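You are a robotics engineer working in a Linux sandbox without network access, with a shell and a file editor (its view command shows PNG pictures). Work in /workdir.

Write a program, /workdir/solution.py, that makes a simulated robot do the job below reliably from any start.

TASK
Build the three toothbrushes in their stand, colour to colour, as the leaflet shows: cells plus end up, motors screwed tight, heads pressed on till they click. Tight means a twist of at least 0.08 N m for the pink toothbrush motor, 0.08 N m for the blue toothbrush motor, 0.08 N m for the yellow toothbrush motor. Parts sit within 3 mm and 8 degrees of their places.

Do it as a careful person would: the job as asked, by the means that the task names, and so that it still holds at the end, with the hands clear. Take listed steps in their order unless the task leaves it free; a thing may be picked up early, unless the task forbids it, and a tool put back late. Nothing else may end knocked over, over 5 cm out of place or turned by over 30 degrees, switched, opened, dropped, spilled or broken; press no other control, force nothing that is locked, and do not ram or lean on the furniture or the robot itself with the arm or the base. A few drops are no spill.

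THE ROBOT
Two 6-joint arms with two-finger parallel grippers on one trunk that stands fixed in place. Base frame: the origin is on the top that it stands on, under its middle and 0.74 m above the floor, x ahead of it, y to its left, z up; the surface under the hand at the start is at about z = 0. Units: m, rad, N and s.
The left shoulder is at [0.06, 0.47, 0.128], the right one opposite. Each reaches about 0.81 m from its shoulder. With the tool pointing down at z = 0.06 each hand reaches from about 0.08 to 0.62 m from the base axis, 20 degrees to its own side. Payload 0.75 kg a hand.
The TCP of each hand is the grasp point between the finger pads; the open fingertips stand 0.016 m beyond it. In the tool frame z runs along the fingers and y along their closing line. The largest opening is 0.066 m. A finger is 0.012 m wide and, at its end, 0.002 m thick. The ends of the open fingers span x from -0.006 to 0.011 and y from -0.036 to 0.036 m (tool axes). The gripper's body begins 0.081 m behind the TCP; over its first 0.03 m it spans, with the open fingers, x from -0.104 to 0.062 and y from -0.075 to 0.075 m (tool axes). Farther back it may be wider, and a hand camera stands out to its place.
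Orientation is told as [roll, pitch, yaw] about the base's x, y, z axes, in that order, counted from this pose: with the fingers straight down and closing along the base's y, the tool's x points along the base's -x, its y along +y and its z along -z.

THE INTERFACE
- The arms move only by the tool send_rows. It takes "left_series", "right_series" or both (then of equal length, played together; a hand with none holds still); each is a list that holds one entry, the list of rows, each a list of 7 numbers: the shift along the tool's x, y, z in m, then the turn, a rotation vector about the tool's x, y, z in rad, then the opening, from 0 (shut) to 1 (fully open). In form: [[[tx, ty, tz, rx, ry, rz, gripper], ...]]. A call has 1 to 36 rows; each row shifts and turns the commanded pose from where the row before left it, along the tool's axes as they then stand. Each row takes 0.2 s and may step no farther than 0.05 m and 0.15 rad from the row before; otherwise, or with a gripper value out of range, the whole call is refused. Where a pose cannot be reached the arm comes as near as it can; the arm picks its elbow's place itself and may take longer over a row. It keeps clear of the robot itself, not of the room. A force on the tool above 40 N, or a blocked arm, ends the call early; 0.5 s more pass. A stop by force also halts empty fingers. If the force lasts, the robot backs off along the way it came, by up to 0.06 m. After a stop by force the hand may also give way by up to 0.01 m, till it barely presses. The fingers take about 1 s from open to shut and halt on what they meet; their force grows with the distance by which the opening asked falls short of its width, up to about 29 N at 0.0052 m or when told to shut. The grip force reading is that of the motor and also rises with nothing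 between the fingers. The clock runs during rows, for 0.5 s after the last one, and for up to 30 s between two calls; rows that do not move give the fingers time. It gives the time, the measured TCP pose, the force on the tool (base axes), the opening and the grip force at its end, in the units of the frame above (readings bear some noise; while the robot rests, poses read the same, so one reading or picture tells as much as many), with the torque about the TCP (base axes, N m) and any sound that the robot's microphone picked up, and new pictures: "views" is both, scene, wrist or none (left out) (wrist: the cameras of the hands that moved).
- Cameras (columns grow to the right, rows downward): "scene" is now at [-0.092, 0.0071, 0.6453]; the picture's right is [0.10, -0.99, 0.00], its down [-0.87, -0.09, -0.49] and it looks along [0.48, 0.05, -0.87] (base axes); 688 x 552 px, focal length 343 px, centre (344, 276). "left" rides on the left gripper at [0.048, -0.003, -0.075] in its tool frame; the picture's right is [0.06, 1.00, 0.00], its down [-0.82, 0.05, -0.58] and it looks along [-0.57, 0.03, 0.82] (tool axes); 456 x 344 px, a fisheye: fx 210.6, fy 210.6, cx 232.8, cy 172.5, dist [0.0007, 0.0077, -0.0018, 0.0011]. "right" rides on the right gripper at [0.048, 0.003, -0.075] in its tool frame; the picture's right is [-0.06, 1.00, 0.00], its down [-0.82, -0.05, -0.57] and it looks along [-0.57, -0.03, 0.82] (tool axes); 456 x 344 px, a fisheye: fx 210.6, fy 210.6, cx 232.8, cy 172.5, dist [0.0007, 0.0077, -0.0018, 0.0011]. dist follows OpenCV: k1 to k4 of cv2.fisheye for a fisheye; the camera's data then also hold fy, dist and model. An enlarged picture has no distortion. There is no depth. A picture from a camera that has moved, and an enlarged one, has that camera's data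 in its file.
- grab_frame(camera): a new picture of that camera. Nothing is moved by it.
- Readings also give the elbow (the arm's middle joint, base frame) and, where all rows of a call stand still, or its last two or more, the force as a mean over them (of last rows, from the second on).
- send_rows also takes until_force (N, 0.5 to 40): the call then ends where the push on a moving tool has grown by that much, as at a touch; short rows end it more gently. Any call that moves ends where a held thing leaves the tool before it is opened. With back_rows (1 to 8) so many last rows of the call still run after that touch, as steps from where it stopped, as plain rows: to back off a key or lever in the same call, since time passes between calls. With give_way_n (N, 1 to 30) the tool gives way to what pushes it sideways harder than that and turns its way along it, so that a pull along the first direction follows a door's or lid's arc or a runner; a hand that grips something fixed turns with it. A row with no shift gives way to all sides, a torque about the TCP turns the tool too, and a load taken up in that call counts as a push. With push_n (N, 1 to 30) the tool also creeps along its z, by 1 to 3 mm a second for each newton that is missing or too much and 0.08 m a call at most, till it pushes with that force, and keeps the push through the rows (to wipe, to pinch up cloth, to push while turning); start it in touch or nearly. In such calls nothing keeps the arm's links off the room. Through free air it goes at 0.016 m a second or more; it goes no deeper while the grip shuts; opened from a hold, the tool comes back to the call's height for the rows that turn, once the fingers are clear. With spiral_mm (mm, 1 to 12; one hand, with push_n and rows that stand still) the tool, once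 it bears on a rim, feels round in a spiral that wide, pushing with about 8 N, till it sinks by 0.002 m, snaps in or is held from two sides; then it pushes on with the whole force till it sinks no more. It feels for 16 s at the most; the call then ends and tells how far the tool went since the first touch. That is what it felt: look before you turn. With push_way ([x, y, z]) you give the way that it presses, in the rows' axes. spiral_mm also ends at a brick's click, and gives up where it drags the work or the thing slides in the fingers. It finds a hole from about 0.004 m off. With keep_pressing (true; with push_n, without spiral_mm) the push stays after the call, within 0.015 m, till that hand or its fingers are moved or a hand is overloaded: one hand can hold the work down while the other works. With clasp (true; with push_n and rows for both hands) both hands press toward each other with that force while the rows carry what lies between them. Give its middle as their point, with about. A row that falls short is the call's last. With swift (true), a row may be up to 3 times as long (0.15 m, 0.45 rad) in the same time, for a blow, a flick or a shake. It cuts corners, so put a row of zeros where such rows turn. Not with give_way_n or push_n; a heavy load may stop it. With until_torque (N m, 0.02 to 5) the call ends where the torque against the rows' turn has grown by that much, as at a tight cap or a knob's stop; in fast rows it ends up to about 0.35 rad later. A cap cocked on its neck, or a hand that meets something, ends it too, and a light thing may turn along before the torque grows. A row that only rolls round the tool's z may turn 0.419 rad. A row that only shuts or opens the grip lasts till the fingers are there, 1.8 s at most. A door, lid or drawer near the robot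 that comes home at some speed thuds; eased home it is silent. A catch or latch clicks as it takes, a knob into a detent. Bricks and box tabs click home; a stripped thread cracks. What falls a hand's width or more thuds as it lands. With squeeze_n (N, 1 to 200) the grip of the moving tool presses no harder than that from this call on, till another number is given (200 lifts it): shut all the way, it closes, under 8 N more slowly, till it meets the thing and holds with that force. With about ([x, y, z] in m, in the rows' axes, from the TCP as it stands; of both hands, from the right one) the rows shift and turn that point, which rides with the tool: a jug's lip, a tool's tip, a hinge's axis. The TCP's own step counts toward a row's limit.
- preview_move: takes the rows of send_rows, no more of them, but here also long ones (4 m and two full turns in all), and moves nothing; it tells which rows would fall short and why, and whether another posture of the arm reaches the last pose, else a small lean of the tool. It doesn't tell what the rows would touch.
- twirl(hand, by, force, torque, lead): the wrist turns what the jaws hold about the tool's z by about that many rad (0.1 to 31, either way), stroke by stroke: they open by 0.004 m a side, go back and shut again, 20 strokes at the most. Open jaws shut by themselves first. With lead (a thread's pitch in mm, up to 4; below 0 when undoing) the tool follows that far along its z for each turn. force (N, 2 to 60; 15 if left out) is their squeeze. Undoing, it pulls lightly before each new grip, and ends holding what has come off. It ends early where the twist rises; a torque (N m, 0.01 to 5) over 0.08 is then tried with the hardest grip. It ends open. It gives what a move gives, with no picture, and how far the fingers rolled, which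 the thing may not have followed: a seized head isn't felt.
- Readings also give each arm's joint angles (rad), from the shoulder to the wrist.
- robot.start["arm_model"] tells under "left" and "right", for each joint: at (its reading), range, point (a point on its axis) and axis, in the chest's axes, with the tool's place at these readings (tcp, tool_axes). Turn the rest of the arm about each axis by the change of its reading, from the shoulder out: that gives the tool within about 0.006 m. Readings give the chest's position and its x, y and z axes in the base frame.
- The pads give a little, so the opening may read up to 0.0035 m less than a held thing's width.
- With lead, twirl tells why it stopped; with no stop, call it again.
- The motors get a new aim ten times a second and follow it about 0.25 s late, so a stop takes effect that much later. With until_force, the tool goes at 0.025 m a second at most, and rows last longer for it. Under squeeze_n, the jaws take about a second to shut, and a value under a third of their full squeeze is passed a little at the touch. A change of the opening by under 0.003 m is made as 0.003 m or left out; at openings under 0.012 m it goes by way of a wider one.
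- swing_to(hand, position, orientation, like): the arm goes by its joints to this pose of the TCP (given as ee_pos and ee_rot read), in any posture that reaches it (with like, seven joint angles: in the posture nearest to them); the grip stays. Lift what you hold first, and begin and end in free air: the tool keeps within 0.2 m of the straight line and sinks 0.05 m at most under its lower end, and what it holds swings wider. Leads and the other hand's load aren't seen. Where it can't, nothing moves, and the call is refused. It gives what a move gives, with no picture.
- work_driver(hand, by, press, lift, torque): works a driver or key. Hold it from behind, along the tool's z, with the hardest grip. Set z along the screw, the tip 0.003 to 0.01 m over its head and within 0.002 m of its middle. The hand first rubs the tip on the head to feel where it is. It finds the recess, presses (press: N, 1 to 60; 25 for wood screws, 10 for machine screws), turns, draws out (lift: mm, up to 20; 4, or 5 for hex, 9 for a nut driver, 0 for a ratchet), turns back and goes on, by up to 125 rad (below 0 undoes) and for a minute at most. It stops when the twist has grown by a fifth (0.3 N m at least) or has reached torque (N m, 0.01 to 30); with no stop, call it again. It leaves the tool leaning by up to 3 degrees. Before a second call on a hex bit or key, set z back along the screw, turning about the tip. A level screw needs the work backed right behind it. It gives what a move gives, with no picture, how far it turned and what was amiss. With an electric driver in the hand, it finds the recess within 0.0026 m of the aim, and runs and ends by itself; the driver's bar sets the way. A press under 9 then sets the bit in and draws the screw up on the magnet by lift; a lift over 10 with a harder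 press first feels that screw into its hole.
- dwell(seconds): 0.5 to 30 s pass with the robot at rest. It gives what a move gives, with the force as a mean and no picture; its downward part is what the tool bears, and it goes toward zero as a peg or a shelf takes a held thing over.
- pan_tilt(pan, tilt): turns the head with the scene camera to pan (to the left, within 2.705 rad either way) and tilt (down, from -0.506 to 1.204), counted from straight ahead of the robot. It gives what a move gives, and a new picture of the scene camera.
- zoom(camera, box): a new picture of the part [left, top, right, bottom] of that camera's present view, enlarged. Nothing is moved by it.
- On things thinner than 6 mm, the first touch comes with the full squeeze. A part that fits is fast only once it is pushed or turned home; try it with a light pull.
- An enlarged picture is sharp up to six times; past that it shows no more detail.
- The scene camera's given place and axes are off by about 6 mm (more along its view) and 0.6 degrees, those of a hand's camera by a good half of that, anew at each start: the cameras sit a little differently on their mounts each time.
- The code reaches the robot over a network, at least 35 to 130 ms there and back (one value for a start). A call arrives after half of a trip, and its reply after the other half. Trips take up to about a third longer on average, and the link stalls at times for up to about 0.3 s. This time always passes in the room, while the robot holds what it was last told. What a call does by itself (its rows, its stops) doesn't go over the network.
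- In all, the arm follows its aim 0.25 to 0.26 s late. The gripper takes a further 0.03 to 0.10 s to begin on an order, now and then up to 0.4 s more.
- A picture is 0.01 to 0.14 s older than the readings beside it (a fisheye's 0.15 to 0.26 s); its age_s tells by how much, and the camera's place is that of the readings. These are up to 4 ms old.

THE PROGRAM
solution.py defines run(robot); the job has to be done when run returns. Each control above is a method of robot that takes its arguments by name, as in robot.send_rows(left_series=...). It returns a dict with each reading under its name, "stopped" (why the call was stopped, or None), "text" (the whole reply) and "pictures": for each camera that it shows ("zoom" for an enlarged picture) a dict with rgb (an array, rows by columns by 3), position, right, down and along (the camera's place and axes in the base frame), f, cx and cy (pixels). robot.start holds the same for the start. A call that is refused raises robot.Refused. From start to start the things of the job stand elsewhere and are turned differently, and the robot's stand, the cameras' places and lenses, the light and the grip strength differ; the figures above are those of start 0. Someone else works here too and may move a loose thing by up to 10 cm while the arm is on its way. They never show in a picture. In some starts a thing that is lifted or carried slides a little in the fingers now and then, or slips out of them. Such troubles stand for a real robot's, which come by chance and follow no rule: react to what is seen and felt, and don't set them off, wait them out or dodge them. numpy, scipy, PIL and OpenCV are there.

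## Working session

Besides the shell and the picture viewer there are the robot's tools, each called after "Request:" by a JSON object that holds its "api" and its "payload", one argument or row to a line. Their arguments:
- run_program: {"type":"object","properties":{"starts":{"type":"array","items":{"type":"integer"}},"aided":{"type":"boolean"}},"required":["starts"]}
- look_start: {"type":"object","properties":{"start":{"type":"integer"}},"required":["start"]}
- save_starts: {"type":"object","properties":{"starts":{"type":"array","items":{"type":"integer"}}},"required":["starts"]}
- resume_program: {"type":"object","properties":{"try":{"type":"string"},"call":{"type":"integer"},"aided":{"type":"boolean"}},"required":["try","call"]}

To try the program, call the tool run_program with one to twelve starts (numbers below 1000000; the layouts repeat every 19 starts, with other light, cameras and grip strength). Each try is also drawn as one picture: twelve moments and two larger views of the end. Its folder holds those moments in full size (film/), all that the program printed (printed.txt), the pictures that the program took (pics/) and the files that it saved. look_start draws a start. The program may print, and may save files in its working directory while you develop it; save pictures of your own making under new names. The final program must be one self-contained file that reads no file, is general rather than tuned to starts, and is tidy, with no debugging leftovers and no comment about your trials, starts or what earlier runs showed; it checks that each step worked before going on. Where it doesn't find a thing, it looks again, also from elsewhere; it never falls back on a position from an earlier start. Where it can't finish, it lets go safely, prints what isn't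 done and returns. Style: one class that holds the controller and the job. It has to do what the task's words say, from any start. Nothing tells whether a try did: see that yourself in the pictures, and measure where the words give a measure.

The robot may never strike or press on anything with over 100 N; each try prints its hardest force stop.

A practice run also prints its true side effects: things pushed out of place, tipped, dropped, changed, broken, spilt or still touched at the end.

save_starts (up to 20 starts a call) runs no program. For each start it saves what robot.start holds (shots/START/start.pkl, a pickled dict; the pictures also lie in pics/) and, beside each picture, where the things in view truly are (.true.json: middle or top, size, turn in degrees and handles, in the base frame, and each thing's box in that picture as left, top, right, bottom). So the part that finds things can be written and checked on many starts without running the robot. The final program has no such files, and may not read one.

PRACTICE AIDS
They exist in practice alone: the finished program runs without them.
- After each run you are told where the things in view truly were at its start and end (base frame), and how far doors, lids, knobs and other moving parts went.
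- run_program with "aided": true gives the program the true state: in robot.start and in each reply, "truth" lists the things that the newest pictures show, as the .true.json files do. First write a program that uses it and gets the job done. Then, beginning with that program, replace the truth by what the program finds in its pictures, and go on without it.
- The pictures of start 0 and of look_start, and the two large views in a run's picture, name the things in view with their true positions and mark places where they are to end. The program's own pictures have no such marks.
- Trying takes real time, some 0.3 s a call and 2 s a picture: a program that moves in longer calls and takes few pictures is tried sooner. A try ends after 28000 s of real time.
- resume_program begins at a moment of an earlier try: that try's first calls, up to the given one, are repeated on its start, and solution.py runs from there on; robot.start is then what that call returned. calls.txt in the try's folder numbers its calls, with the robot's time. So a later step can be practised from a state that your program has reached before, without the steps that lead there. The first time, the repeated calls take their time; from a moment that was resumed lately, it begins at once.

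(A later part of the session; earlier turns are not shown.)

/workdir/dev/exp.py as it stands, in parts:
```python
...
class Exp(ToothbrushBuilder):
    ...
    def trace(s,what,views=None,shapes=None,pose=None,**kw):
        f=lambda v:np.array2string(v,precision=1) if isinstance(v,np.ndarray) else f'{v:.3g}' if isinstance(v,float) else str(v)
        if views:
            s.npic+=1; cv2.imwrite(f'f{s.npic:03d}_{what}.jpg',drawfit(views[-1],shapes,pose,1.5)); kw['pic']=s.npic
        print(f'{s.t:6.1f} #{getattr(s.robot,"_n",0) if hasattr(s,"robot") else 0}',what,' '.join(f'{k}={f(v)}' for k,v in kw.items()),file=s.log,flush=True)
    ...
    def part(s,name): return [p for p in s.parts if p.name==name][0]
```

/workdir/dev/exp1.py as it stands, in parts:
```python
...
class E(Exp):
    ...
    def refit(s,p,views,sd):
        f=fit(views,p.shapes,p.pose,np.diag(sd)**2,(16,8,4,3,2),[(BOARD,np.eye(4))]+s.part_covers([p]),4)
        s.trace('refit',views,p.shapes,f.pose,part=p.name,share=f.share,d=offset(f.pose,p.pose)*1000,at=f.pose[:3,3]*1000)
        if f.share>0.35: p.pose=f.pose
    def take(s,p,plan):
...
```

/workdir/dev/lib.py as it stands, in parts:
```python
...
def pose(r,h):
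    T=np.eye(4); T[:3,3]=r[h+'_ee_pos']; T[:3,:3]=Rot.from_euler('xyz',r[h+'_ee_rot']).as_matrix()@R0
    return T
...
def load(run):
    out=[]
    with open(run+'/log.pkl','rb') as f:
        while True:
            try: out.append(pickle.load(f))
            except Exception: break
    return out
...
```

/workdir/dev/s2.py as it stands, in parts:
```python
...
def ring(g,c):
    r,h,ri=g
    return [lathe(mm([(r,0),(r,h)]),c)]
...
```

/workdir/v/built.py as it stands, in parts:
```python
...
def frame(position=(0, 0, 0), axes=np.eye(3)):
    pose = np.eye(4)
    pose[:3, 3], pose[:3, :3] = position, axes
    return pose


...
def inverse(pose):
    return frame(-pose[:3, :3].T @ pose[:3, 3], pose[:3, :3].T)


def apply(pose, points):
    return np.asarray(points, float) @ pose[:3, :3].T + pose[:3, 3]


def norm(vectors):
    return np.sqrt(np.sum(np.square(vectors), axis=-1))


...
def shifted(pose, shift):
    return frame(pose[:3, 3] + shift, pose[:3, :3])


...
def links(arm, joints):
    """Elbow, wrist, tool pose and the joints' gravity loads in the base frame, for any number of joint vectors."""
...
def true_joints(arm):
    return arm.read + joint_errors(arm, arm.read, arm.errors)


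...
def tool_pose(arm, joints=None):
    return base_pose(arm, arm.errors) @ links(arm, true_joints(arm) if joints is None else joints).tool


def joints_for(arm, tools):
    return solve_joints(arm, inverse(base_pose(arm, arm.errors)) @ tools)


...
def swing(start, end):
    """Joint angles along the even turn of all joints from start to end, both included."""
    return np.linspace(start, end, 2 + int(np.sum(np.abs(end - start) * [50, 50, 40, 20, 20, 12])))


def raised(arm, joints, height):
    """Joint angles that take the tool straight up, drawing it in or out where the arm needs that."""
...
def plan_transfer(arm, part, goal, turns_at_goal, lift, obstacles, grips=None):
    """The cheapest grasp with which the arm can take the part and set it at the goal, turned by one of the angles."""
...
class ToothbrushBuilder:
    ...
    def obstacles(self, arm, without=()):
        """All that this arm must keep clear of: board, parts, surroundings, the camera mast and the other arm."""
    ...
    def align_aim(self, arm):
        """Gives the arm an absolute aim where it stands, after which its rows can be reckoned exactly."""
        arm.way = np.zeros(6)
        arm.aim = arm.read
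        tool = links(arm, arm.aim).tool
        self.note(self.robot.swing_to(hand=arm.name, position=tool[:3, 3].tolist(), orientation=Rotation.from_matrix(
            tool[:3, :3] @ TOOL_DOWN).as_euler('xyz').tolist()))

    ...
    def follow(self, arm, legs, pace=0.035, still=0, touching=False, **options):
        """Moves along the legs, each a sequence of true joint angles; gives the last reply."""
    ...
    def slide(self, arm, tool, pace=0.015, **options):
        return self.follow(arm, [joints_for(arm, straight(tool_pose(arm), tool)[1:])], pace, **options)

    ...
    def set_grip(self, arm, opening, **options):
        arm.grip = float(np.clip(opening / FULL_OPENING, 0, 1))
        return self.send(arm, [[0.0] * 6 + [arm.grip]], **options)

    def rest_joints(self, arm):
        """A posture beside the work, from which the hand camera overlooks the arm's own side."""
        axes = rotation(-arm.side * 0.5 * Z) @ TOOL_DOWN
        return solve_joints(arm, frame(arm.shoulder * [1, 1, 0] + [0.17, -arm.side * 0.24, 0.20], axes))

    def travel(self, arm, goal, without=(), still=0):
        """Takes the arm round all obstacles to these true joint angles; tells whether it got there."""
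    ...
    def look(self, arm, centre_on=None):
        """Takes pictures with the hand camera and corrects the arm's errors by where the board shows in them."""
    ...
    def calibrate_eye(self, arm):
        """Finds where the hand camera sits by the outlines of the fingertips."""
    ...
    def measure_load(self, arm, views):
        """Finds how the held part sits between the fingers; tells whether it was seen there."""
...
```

View /workdir/v/b.png

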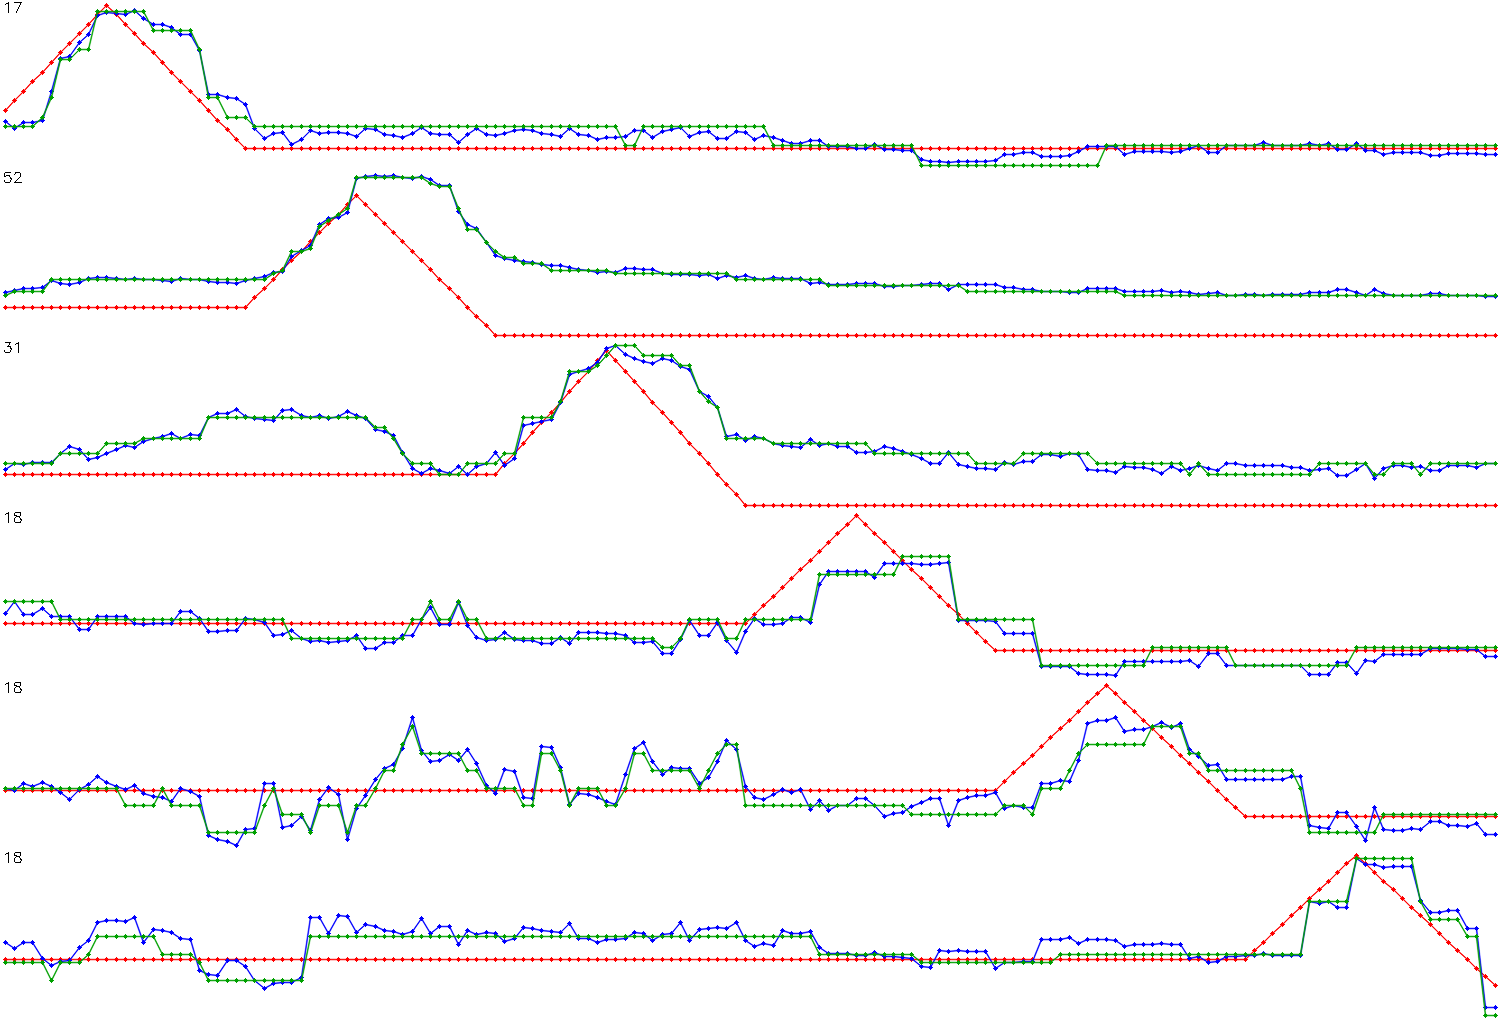

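```bash
cd /workdir; cp solution.py dev/exp4.py; cat > solution.py <<'E'
import sys; sys.path.insert(0,'/workdir/dev')
from exp4 import *
from itertools import combinations
class I(H):
    def jac(s,arm,point):
        q=true_joints(arm); P=tool_pose(arm,q+np.eye(7,6)*1e-5)@np.append(point,1); return P[6,:3],(P[:6,:3]-P[6,:3]).T/1e-5
    def jog(s,arm,dq,**kw):
        way=np.where(dq!=0,np.sign(dq),arm.way); aim=arm.aim+dq+JOINT_PLAY*(way-arm.way); arm.way=way
        return s.aimto(arm,aim,int(np.ceil(abs(aim-arm.aim).max()/0.02)),**kw)
    def line_up(s,arm,point,target):
        log=[]
        for k in range(12):
            at,J=s.jac(arm,point); drift=J[:2,1]/J[2,1]; miss=(target-at)[:2]-drift*(target-at)[2]; log.append(norm(miss)*1000)
            if norm(miss)<0.00025+0.00004*k: break
            E=J[:2]-np.outer(drift,J[2]); best=None
            for js in [*combinations((0,2,3,4,5),1),*combinations((0,2,3,4,5),2)]:
                js=list(js); A=np.vstack([E[:,js],0.03*np.eye(len(js)),0.2*J[2:,js]]); b=np.concatenate([miss,np.zeros(len(js)+1)]); x=np.linalg.lstsq(A,b,rcond=None)[0]
                c=np.sum((A@x-b)**2)+np.sum((0.0012*J[:,js])**2)
                if best is None or c<best[0]: best=(c,js,x)
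            dq=np.zeros(6); dq[best[1]]=best[2]; s.jog(arm,dq)
        s.trace('   lined',log=np.array(log),h=(at-target)[2]*1000)
    def sink(s,arm,point,z):
        at,J=s.jac(arm,point); return s.jog(arm,np.eye(6)[1]*(z-at[2])/J[2,1])
    def go(s):
        arm=s.arms[1]; s.set_grip(arm,0.066); s.robot.dwell(seconds=1); s.align_aim(arm); s.robot.dwell(seconds=0.5); s.calibrate_eye(arm)
        s.follow(arm,[raised(arm,true_joints(arm),0.06)]); s.follow(arm,[swing(true_joints(arm),s.rest_joints(arm))],still=2); s.look(arm); s.look(arm)
        m=s.part('yellow motor'); d=s.part('yellow head'); ring=s.part('yellow ring'); rp=ring.pose; ring.pose=None
        FORMS['head'].grips=[(0.012,0.014,ALL_ROUND)]
        plan=plan_transfer(arm,d,frame((0,-0.062,0.157)),d.form.turns,0.04,s.obstacles(arm,[d])); s.trace('PLAN',lean=plan.lean,cost=plan.cost,g=plan.grasp[:3,0])
        s.take(d,plan); goal=plan.goal.copy(); goal[2,3]=0.182
        assert s.travel(arm,joints_for(arm,goal@inverse(arm.load.pose)),still=2)
        def measure():
            views=s.look(arm,np.vstack([apply(tool_pose(arm)@arm.load.pose,[(0,0,0.03)]),[(0,-0.062,0.135)]])); s.measure_load(arm,views)
            for v in views: v.covers=v.covers+[(d.shapes,tool_pose(arm)@arm.load.pose)]
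            s.refit(m,views,[.0005,.0005,.0003,.008,.008,1e-4]); return apply(m.pose,m.form.length*Z)
        top=measure(); goal[:2,3]=top[:2]
        for off in [(0,0),(1,0),(-1,0),(0,1),(0,-1),(0,0),(2,0),(-2,0),(0,2),(0,-2),(.7,.7),(-.7,.7),(.7,-.7),(-.7,-.7),(0,0)]:
            pt=arm.load.pose[:3,3]; goal[2,3]=0.178; s.slide(arm,goal@inverse(arm.load.pose)); s.sink(arm,pt,0.174)
            top=measure(); pt=arm.load.pose[:3,3]; tg=top+np.array([*off,0])/1000; s.line_up(arm,pt,tg)
            out=[]
            for z in (0.1705,0.1685,0.166):
                r=s.sink(arm,pt,z); out.append((apply(tool_pose(arm),pt)-top)*1000)
            g=s.robot.grab_frame(camera='scene')
            s.trace('TRY',off=off,p=np.array(out).ravel(),F=np.array(r['right_contact_force']),h=s.T(g,'head'),m=s.T(g,'motor'))
            if off==(0,0) and out[-1][2]<-2.5 and s.npic>25: break
            arm.droop[1]=-0.0031*links(arm,arm.read).loads[0]; s.slide(arm,shifted(tool_pose(arm),(0.180-apply(tool_pose(arm),pt)[2])*Z))
def run(robot):
    I(robot).go()
E
```

```text
(no output)
```

Request:
{"api": "resume_program", "payload": {
  "try": "011_start2",
  "call": 121,
  "aided": true
}}

```text
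start 2: the program ran to its end; ended at 452 s after 243 calls; force stops 0; side effects: brush head yellow is still touched; picture: runs/015_start2/film.png
truly, at the start (base frame, m): pink toothbrush handle middle [0.195, 0.156, 0.049], turned -45.0 degrees; toothbrush dry cell middle [0.114, -0.056, 0.039], turned -158.0 degrees; pink name ring middle [0.116, 0.069, 0.018], turned -153.0 degrees; blue toothbrush handle middle [0.306, 0.256, 0.035], turned 89.0 degrees; toothbrush dry cell middle [0.09, 0.165, 0.039], turned 70.0 degrees; blue name ring middle [0.219, -0.262, 0.018], turned 70.0 degrees; yellow toothbrush handle middle [0.244, -0.072, 0.049], turned -83.0 degrees; toothbrush dry cell middle [0.102, 0.258, 0.025], turned 107.0 degrees; yellow name ring middle [0.237, -0.336, 0.004], turned 118.0 degrees; pink toothbrush motor middle [0.278, -0.281, 0.027], turned 49.0 degrees; pink bristled brush head middle [0.179, -0.221, 0.052], turned -90.0 degrees; blue toothbrush motor middle [0.254, -0.141, 0.027], turned 150.0 degrees; blue bristled brush head middle [0.179, -0.277, 0.052], turned -90.0 degrees; yellow toothbrush motor middle [0.241, -0.221, 0.055], turned -90.0 degrees; yellow bristled brush head middle [0.179, -0.165, 0.052], turned -90.0 degrees; toothbrush leaflet middle [0.393, -0.025, 0.133], turned -90.0 degrees
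truly, at the end (base frame, m): pink toothbrush handle middle [0.195, 0.156, 0.049], turned -45.0 degrees; pink name ring middle [0.116, 0.069, 0.018], turned -153.0 degrees; blue toothbrush handle middle [0.306, 0.256, 0.035], turned 89.0 degrees; toothbrush dry cell middle [0.09, 0.165, 0.039], turned 70.0 degrees; blue name ring middle [0.219, -0.262, 0.018], turned 70.0 degrees; yellow toothbrush handle middle [0.182, -0.091, 0.061], turned -90.0 degrees; toothbrush dry cell middle [0.102, 0.258, 0.025], turned 107.0 degrees; yellow name ring middle [0.182, -0.091, 0.152], turned 60.0 degrees; pink toothbrush motor middle [0.276, -0.278, 0.026], turned 134.0 degrees; pink bristled brush head middle [0.179, -0.221, 0.052], turned -90.0 degrees; blue toothbrush motor middle [0.253, -0.142, 0.027], turned -140.0 degrees; blue bristled brush head middle [0.179, -0.277, 0.052], turned -90.0 degrees; yellow toothbrush motor middle [0.182, -0.092, 0.129], turned -37.0 degrees; yellow bristled brush head middle [0.18, -0.09, 0.203], turned -88.0 degrees; stone toothbrush stand middle [0.182, -0.029, 0.032], turned -90.0 degrees; toothbrush parts board middle [0.181, -0.03, 0.014], turned -90.0 degrees
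```

```bash
cd /workdir; grep -E "TRY|lined|STOP" runs/015_start2/trace.txt | cut -c1-300;  grep -E "load|refit" runs/015_start2/trace.txt | cut -c1-150 | head -12
```

```text
 304.2 #33    lined log=[3.5 1.  1.  1.9 2.1 0.2] h=2.82
 306.6 #37 TRY off=(0, 0) p=[-0.7 -1.5  0.3 -0.7 -1.5  0.3 -0.4 -1.2  0. ] F=[-0.3 -4.2  5.7] h=[([-2.0, -61.0, 208.0], -88.0, 2, [0.17, 0.245])] m=[([1.0, -61.0, 129.0], -37.0, 0, [0.088, 0.17])]
 315.5 #49    lined log=[2.1 1.2 0.9 0.6 0.8 0.5 0.6 0.4] h=-1.64
 318.3 #53 TRY off=(1, 0) p=[ 0.7  1.2  3.   1.   2.1 -2.4  1.5  2.9 -2.6] F=[0.1 0.3 1.1] h=[([0.0, -58.0, 205.0], -89.0, 1, [0.168, 0.243])] m=[([1.0, -60.0, 129.0], -37.0, 1, [0.088, 0.171])]
 329.5 #68    lined log=[3.1 1.2 1.2 1.1 0.7 0.6 1.  1.  0.8 1.  0.4] h=0.046
 332.5 #72 TRY off=(-1, 0) p=[-1.4  1.1  4.7 -1.2  1.2 -0.1 -0.9  2.4 -0.3] F=[-1.3 -2.7  8.4] h=[([-3.0, -58.0, 207.0], -88.0, 1, [0.17, 0.245])] m=[([1.0, -60.0, 129.0], -37.0, 1, [0.088, 0.17])]
 341.2 #84    lined log=[2.8 0.7 1.  1.1 0.6 0.8 0.9 0.3] h=-0.955
 344.1 #88 TRY off=(0, 1) p=[ 0.8 -0.3  3.4  1.   0.5 -3.   1.1  0.9 -3.4] F=[0.7 0.6 2.5] h=[([-1.0, -60.0, 204.0], -88.0, 2, [0.167, 0.242])] m=[([1.0, -61.0, 129.0], -37.0, 0, [0.088, 0.17])]
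 350.5 #97    lined log=[4.8 1.6 1.  1.  0.3] h=1.02
 352.9 #101 TRY off=(0, -1) p=[ 0.  -1.3  0.9  0.7 -0.2 -0.9  0.7  0.5 -2.4] F=[0.1 2.  2.3] h=[([-1.0, -60.0, 205.0], -88.0, 2, [0.168, 0.243])] m=[([1.0, -61.0, 129.0], -37.0, 0, [0.088, 0.17])]
 356.8 #107    lined log=[3.4 0.1] h=2.37
 359.2 #111 TRY off=(0, 0) p=[ 0.8 -1.8 -0.   1.  -1.6 -0.4  1.  -1.5 -0.4] F=[-0.9 -0.4  7.1] h=[([-1.0, -62.0, 208.0], -88.0, 2, [0.17, 0.245])] m=[([1.0, -61.0, 129.0], -37.0, 0, [0.088, 0.17])]
 368.8 #124    lined log=[4.4 1.1 1.3 1.1 2.  1.  1.3 0.7 0.3] h=0.241
 371.6 #128 TRY off=(2, 0) p=[ 3.1  0.   1.4  3.6  0.3 -0.5  3.8  0.6 -0.6] F=[-1.8 -3.4  6.2] h=[([2.0, -60.0, 208.0], -89.0, 1, [0.17, 0.245])] m=[([1.0, -61.0, 129.0], -37.0, 0, [0.088, 0.17])]
 377.2 #136    lined log=[3.3 1.6 1.3 0.3] h=0.259
 379.9 #140 TRY off=(-2, 0) p=[-1.9 -0.7  2.2 -1.8 -0.4 -0.3 -1.8 -0.3 -0.4] F=[-0.9 -2.1  6.7] h=[([-4.0, -61.0, 208.0], -88.0, 2, [0.17, 0.245])] m=[([1.0, -61.0, 129.0], -37.0, 0, [0.088, 0.17])]
 386.2 #149    lined log=[2.6 0.4 1.  0.4 0.4] h=0.51
 388.9 #153 TRY off=(0, 2) p=[-1.4  2.   2.5 -1.   2.1 -0.6 -0.4  3.1 -0.6] F=[-0.6 -3.   7.6] h=[([-2.0, -58.0, 207.0], -88.0, 1, [0.17, 0.245])] m=[([1.0, -60.0, 129.0], -37.0, 1, [0.088, 0.17])]
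 395.0 #161    lined log=[4.8 0.7 0.8 0.4] h=-0.13
 397.8 #165 TRY off=(0, -2) p=[-0.2 -3.   0.8 -0.4 -2.4  0.7 -0.3 -1.6 -0.3] F=[-0.6 -3.6  5.4] h=[([-3.0, -62.0, 208.0], -87.0, 2, [0.17, 0.246])] m=[([1.0, -61.0, 129.0], -37.0, 0, [0.088, 0.17])]
 404.0 #174    lined log=[2.8 1.2 0.9 0.4 0.4] h=1.84
 406.4 #178 TRY off=(0.7, 0.7) p=[ 1.   0.7  1.6  0.1  1.8 -1.  -0.1  1.9 -4.1] F=[ 0.8 -0.9  1.2] h=[([-1.0, -59.0, 204.0], -88.0, 2, [0.166, 0.242])] m=[([1.0, -60.0, 129.0], -37.0, 0, [0.088, 0.17])]
 417.9 #193    lined log=[4.  0.4 1.4 0.7 0.6 0.6 2.4 1.3 1.1 0.9 0.5] h=-0.286
 420.7 #197 TRY off=(-0.7, 0.7) p=[-0.4  0.2  2.8 -1.  -0.2  0.5 -0.8  0.3 -5. ] F=[ 0.5 -1.9  2.2] h=[([-2.0, -60.0, 203.0], -87.0, 2, [0.165, 0.241])] m=[([0.0, -61.0, 129.0], -37.0, 0, [0.088, 0.17])]
 429.7 #209    lined log=[4.3 0.9 0.4 0.4 0.5 0.5 0.7 0.3] h=0.703
 432.1 #213 TRY off=(0.7, -0.7) p=[ 0.4 -0.7  0.7  0.4 -0.4 -0.6 -0.   0.7 -2.8] F=[-0.8 -1.6  0.5] h=[([-2.0, -60.0, 205.0], -87.0, 2, [0.167, 0.242])] m=[([1.0, -61.0, 129.0], -37.0, 0, [0.088, 0.17])]
 440.2 #224    lined log=[4.1 0.5 0.9 0.7 0.6 0.9 0.4] h=-0.567
 442.9 #228 TRY off=(-0.7, -0.7) p=[ 0.2 -1.5  1.2  0.6 -0.4 -0.7  0.9 -0.2 -2.2] F=[-0.8 -1.1  0.7] h=[([-1.0, -61.0, 206.0], -87.0, 2, [0.168, 0.244])] m=[([1.0, -61.0, 129.0], -37.0, 0, [0.088, 0.17])]
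 449.6 #237    lined log=[5.7 2.2 0.7 0.7 0.2] h=1.45
 452.0 #241 TRY off=(0, 0) p=[ 0.1 -0.3  1.1  0.4  0.1  0.5  0.3 -0.2 -4.5] F=[-0.7 -2.4  1.6] h=[([-1.0, -60.0, 203.0], -88.0, 2, [0.166, 0.241])] m=[([1.0, -62.0, 129.0], -37.0, 0, [0.088, 0.17])]
 285.3 #13 refit part=yellow head share=0.677 d=[ -0.4  -0.   -0.   -3.5   3.4 -19.3] at=[  -0.4 -135.    14.5] pic=1
 297.9 #24 load part=yellow head hits=135 share=0.286 d=[ 0.2 -0.7  0.4 -2.9  3.6 11.9] pic=2
 297.9 #24 refit part=yellow motor share=0.595 d=[-0.4 -0.5 -0.  -8.   5.8  0. ] at=[  0.6 -61.5  88. ] pic=3
 299.9 #28 load part=yellow head hits=149 share=0.306 d=[ 0.2 -0.7  0.2 -0.5  0.2 -0.1] pic=4
 299.9 #28 refit part=yellow motor share=0.603 d=[ 0.3 -0.2 -0.   1.5  2.2 -0. ] at=[  0.9 -61.6  87.9] pic=5
 309.5 #42 load part=yellow head hits=139 share=0.289 d=[ 0.2 -0.7  0.1 -0.5 -0.3  4.8] pic=6
 309.5 #42 refit part=yellow motor share=0.578 d=[-0.  -0.3 -0.   2.5 -0.7  0. ] at=[  0.9 -61.9  87.9] pic=7
 321.2 #58 load part=yellow head hits=149 share=0.306 d=[ 0.1 -0.7  0.2  0.2 -0.1 25.3] pic=8
 321.2 #58 refit part=yellow motor share=0.585 d=[0.3 0.1 0.  1.9 0.8 0. ] at=[  1.1 -61.9  87.9] pic=9
 335.1 #77 load part=yellow head hits=158 share=0.326 d=[  0.1  -0.7   0.2  -2.6  -4.9 -12.5] pic=10
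 335.1 #77 refit part=yellow motor share=0.605 d=[-0.2 -0.2  0.   1.9  0.3  0. ] at=[  0.9 -62.1  88. ] pic=11
 346.8 #93 load part=yellow head hits=157 share=0.325 d=[ -0.   -0.7   0.4  -0.1  -5.  -33.2] pic=12
```

```bash
cd /workdir
cp solution.py dev/exp5.py; cat dev/s6.py; python3 - <<'E'
import pickle,json,glob,numpy as np
for k in range(19):
    T={}
    for f in glob.glob(f'/workdir/shots/{k}/pics/*.true.json'):
        d=json.load(open(f)); d=d if isinstance(d,list) else d.get('things',d)
        for t in d: T[t['name']]=t
    hd=T['pink bristled brush head']['centre']; o=np.array([hd[0]+.002,hd[1]+.191,0])
    print(k,[(n[-12:],((np.array(t['centre'])-o)*1000).round().tolist(),t['size'],t['yaw'],t['tilt']) for n,t in T.items() if not any(w in n for w in('handle','cell','ring','motor','head'))])
E
```

```text
from exp import *
import pickle,os
os.chdir('/workdir/v')
for s in (0,1,15,12):
    st=pickle.load(open(f'/workdir/shots/{s}/start.pkl','rb'))
    from truth import truth
    st['truth']=truth(s)
    b=Exp(Record(start=st,Refused=Exception))
    for p in b.parts:
        if p.pose is None: continue
        y=POCKET_Y.get(p.colour,0); z={'handle':0.02,'cell':0.05,'motor':0.082,'ring':0.142,'head':0.15}[p.kind]; out=[]
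        for arm in b.arms:
            for a in b.arms: a.read=b.rest_joints(a)
            t0=time.time(); r=plan_transfer(arm,p,frame((0,y,z)),p.form.turns,0.04,b.obstacles(arm,[p]))
            out.append(f'{arm.name} '+(f'{r.cost:.2f} lean {np.degrees(r.lean):.0f}' if r else 'none')+f' ({time.time()-t0:.1f}s)')
        print(s,p.name,p.pose[:3,3]*1000,p.pose[:3,2],*out)
0 [('rush leaflet', [217.0, 5.0, 133.0], [0.42, 0.193, 0.265], -90.0, 0)]
1 [('rush leaflet', [210.0, 0.0, 133.0], [0.42, 0.193, 0.265], -90.0, 0)]
2 [('rush leaflet', [212.0, 5.0, 133.0], [0.42, 0.193, 0.265], -90.0, 0)]
3 [('rush leaflet', [214.0, -28.0, 133.0], [0.42, 0.193, 0.265], -90.0, 0)]
4 [('rush leaflet', [210.0, 0.0, 133.0], [0.42, 0.193, 0.265], -90.0, 0)]
5 [('rush leaflet', [210.0, 0.0, 133.0], [0.42, 0.193, 0.265], -90.0, 0)]
6 [('rush leaflet', [210.0, -27.0, 133.0], [0.42, 0.193, 0.265], -90.0, 0)]
7 [('rush leaflet', [214.0, 17.0, 133.0], [0.42, 0.193, 0.265], -91.0, 0)]
8 [('rush leaflet', [210.0, 0.0, 133.0], [0.42, 0.193, 0.265], -90.0, 0)]
9 [('rush leaflet', [210.0, 0.0, 133.0], [0.42, 0.193, 0.265], -90.0, 0)]
10 [('rush leaflet', [210.0, 0.0, 133.0], [0.42, 0.193, 0.265], -90.0, 0)]
11 [('rush leaflet', [214.0, -12.0, 133.0], [0.42, 0.193, 0.265], -90.0, 0)]
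12 [('rush leaflet', [216.0, 3.0, 133.0], [0.42, 0.193, 0.265], -90.0, 0)]
13 [('rush leaflet', [210.0, 0.0, 133.0], [0.42, 0.193, 0.265], -90.0, 0)]
14 [('rush leaflet', [215.0, 17.0, 133.0], [0.42, 0.193, 0.265], -91.0, 0)]
15 [('hbrush stand', [0.0, 0.0, 32.0], [0.188, 0.06, 0.036], -90.0, 0)]
16 [('rush leaflet', [210.0, 35.0, 133.0], [0.42, 0.193, 0.265], -91.0, 0)]
17 [('rush leaflet', [210.0, 0.0, 133.0], [0.42, 0.193, 0.265], -90.0, 0)]
18 [('rush leaflet', [210.0, 0.0, 133.0], [0.42, 0.193, 0.265], -90.0, 0)]
```

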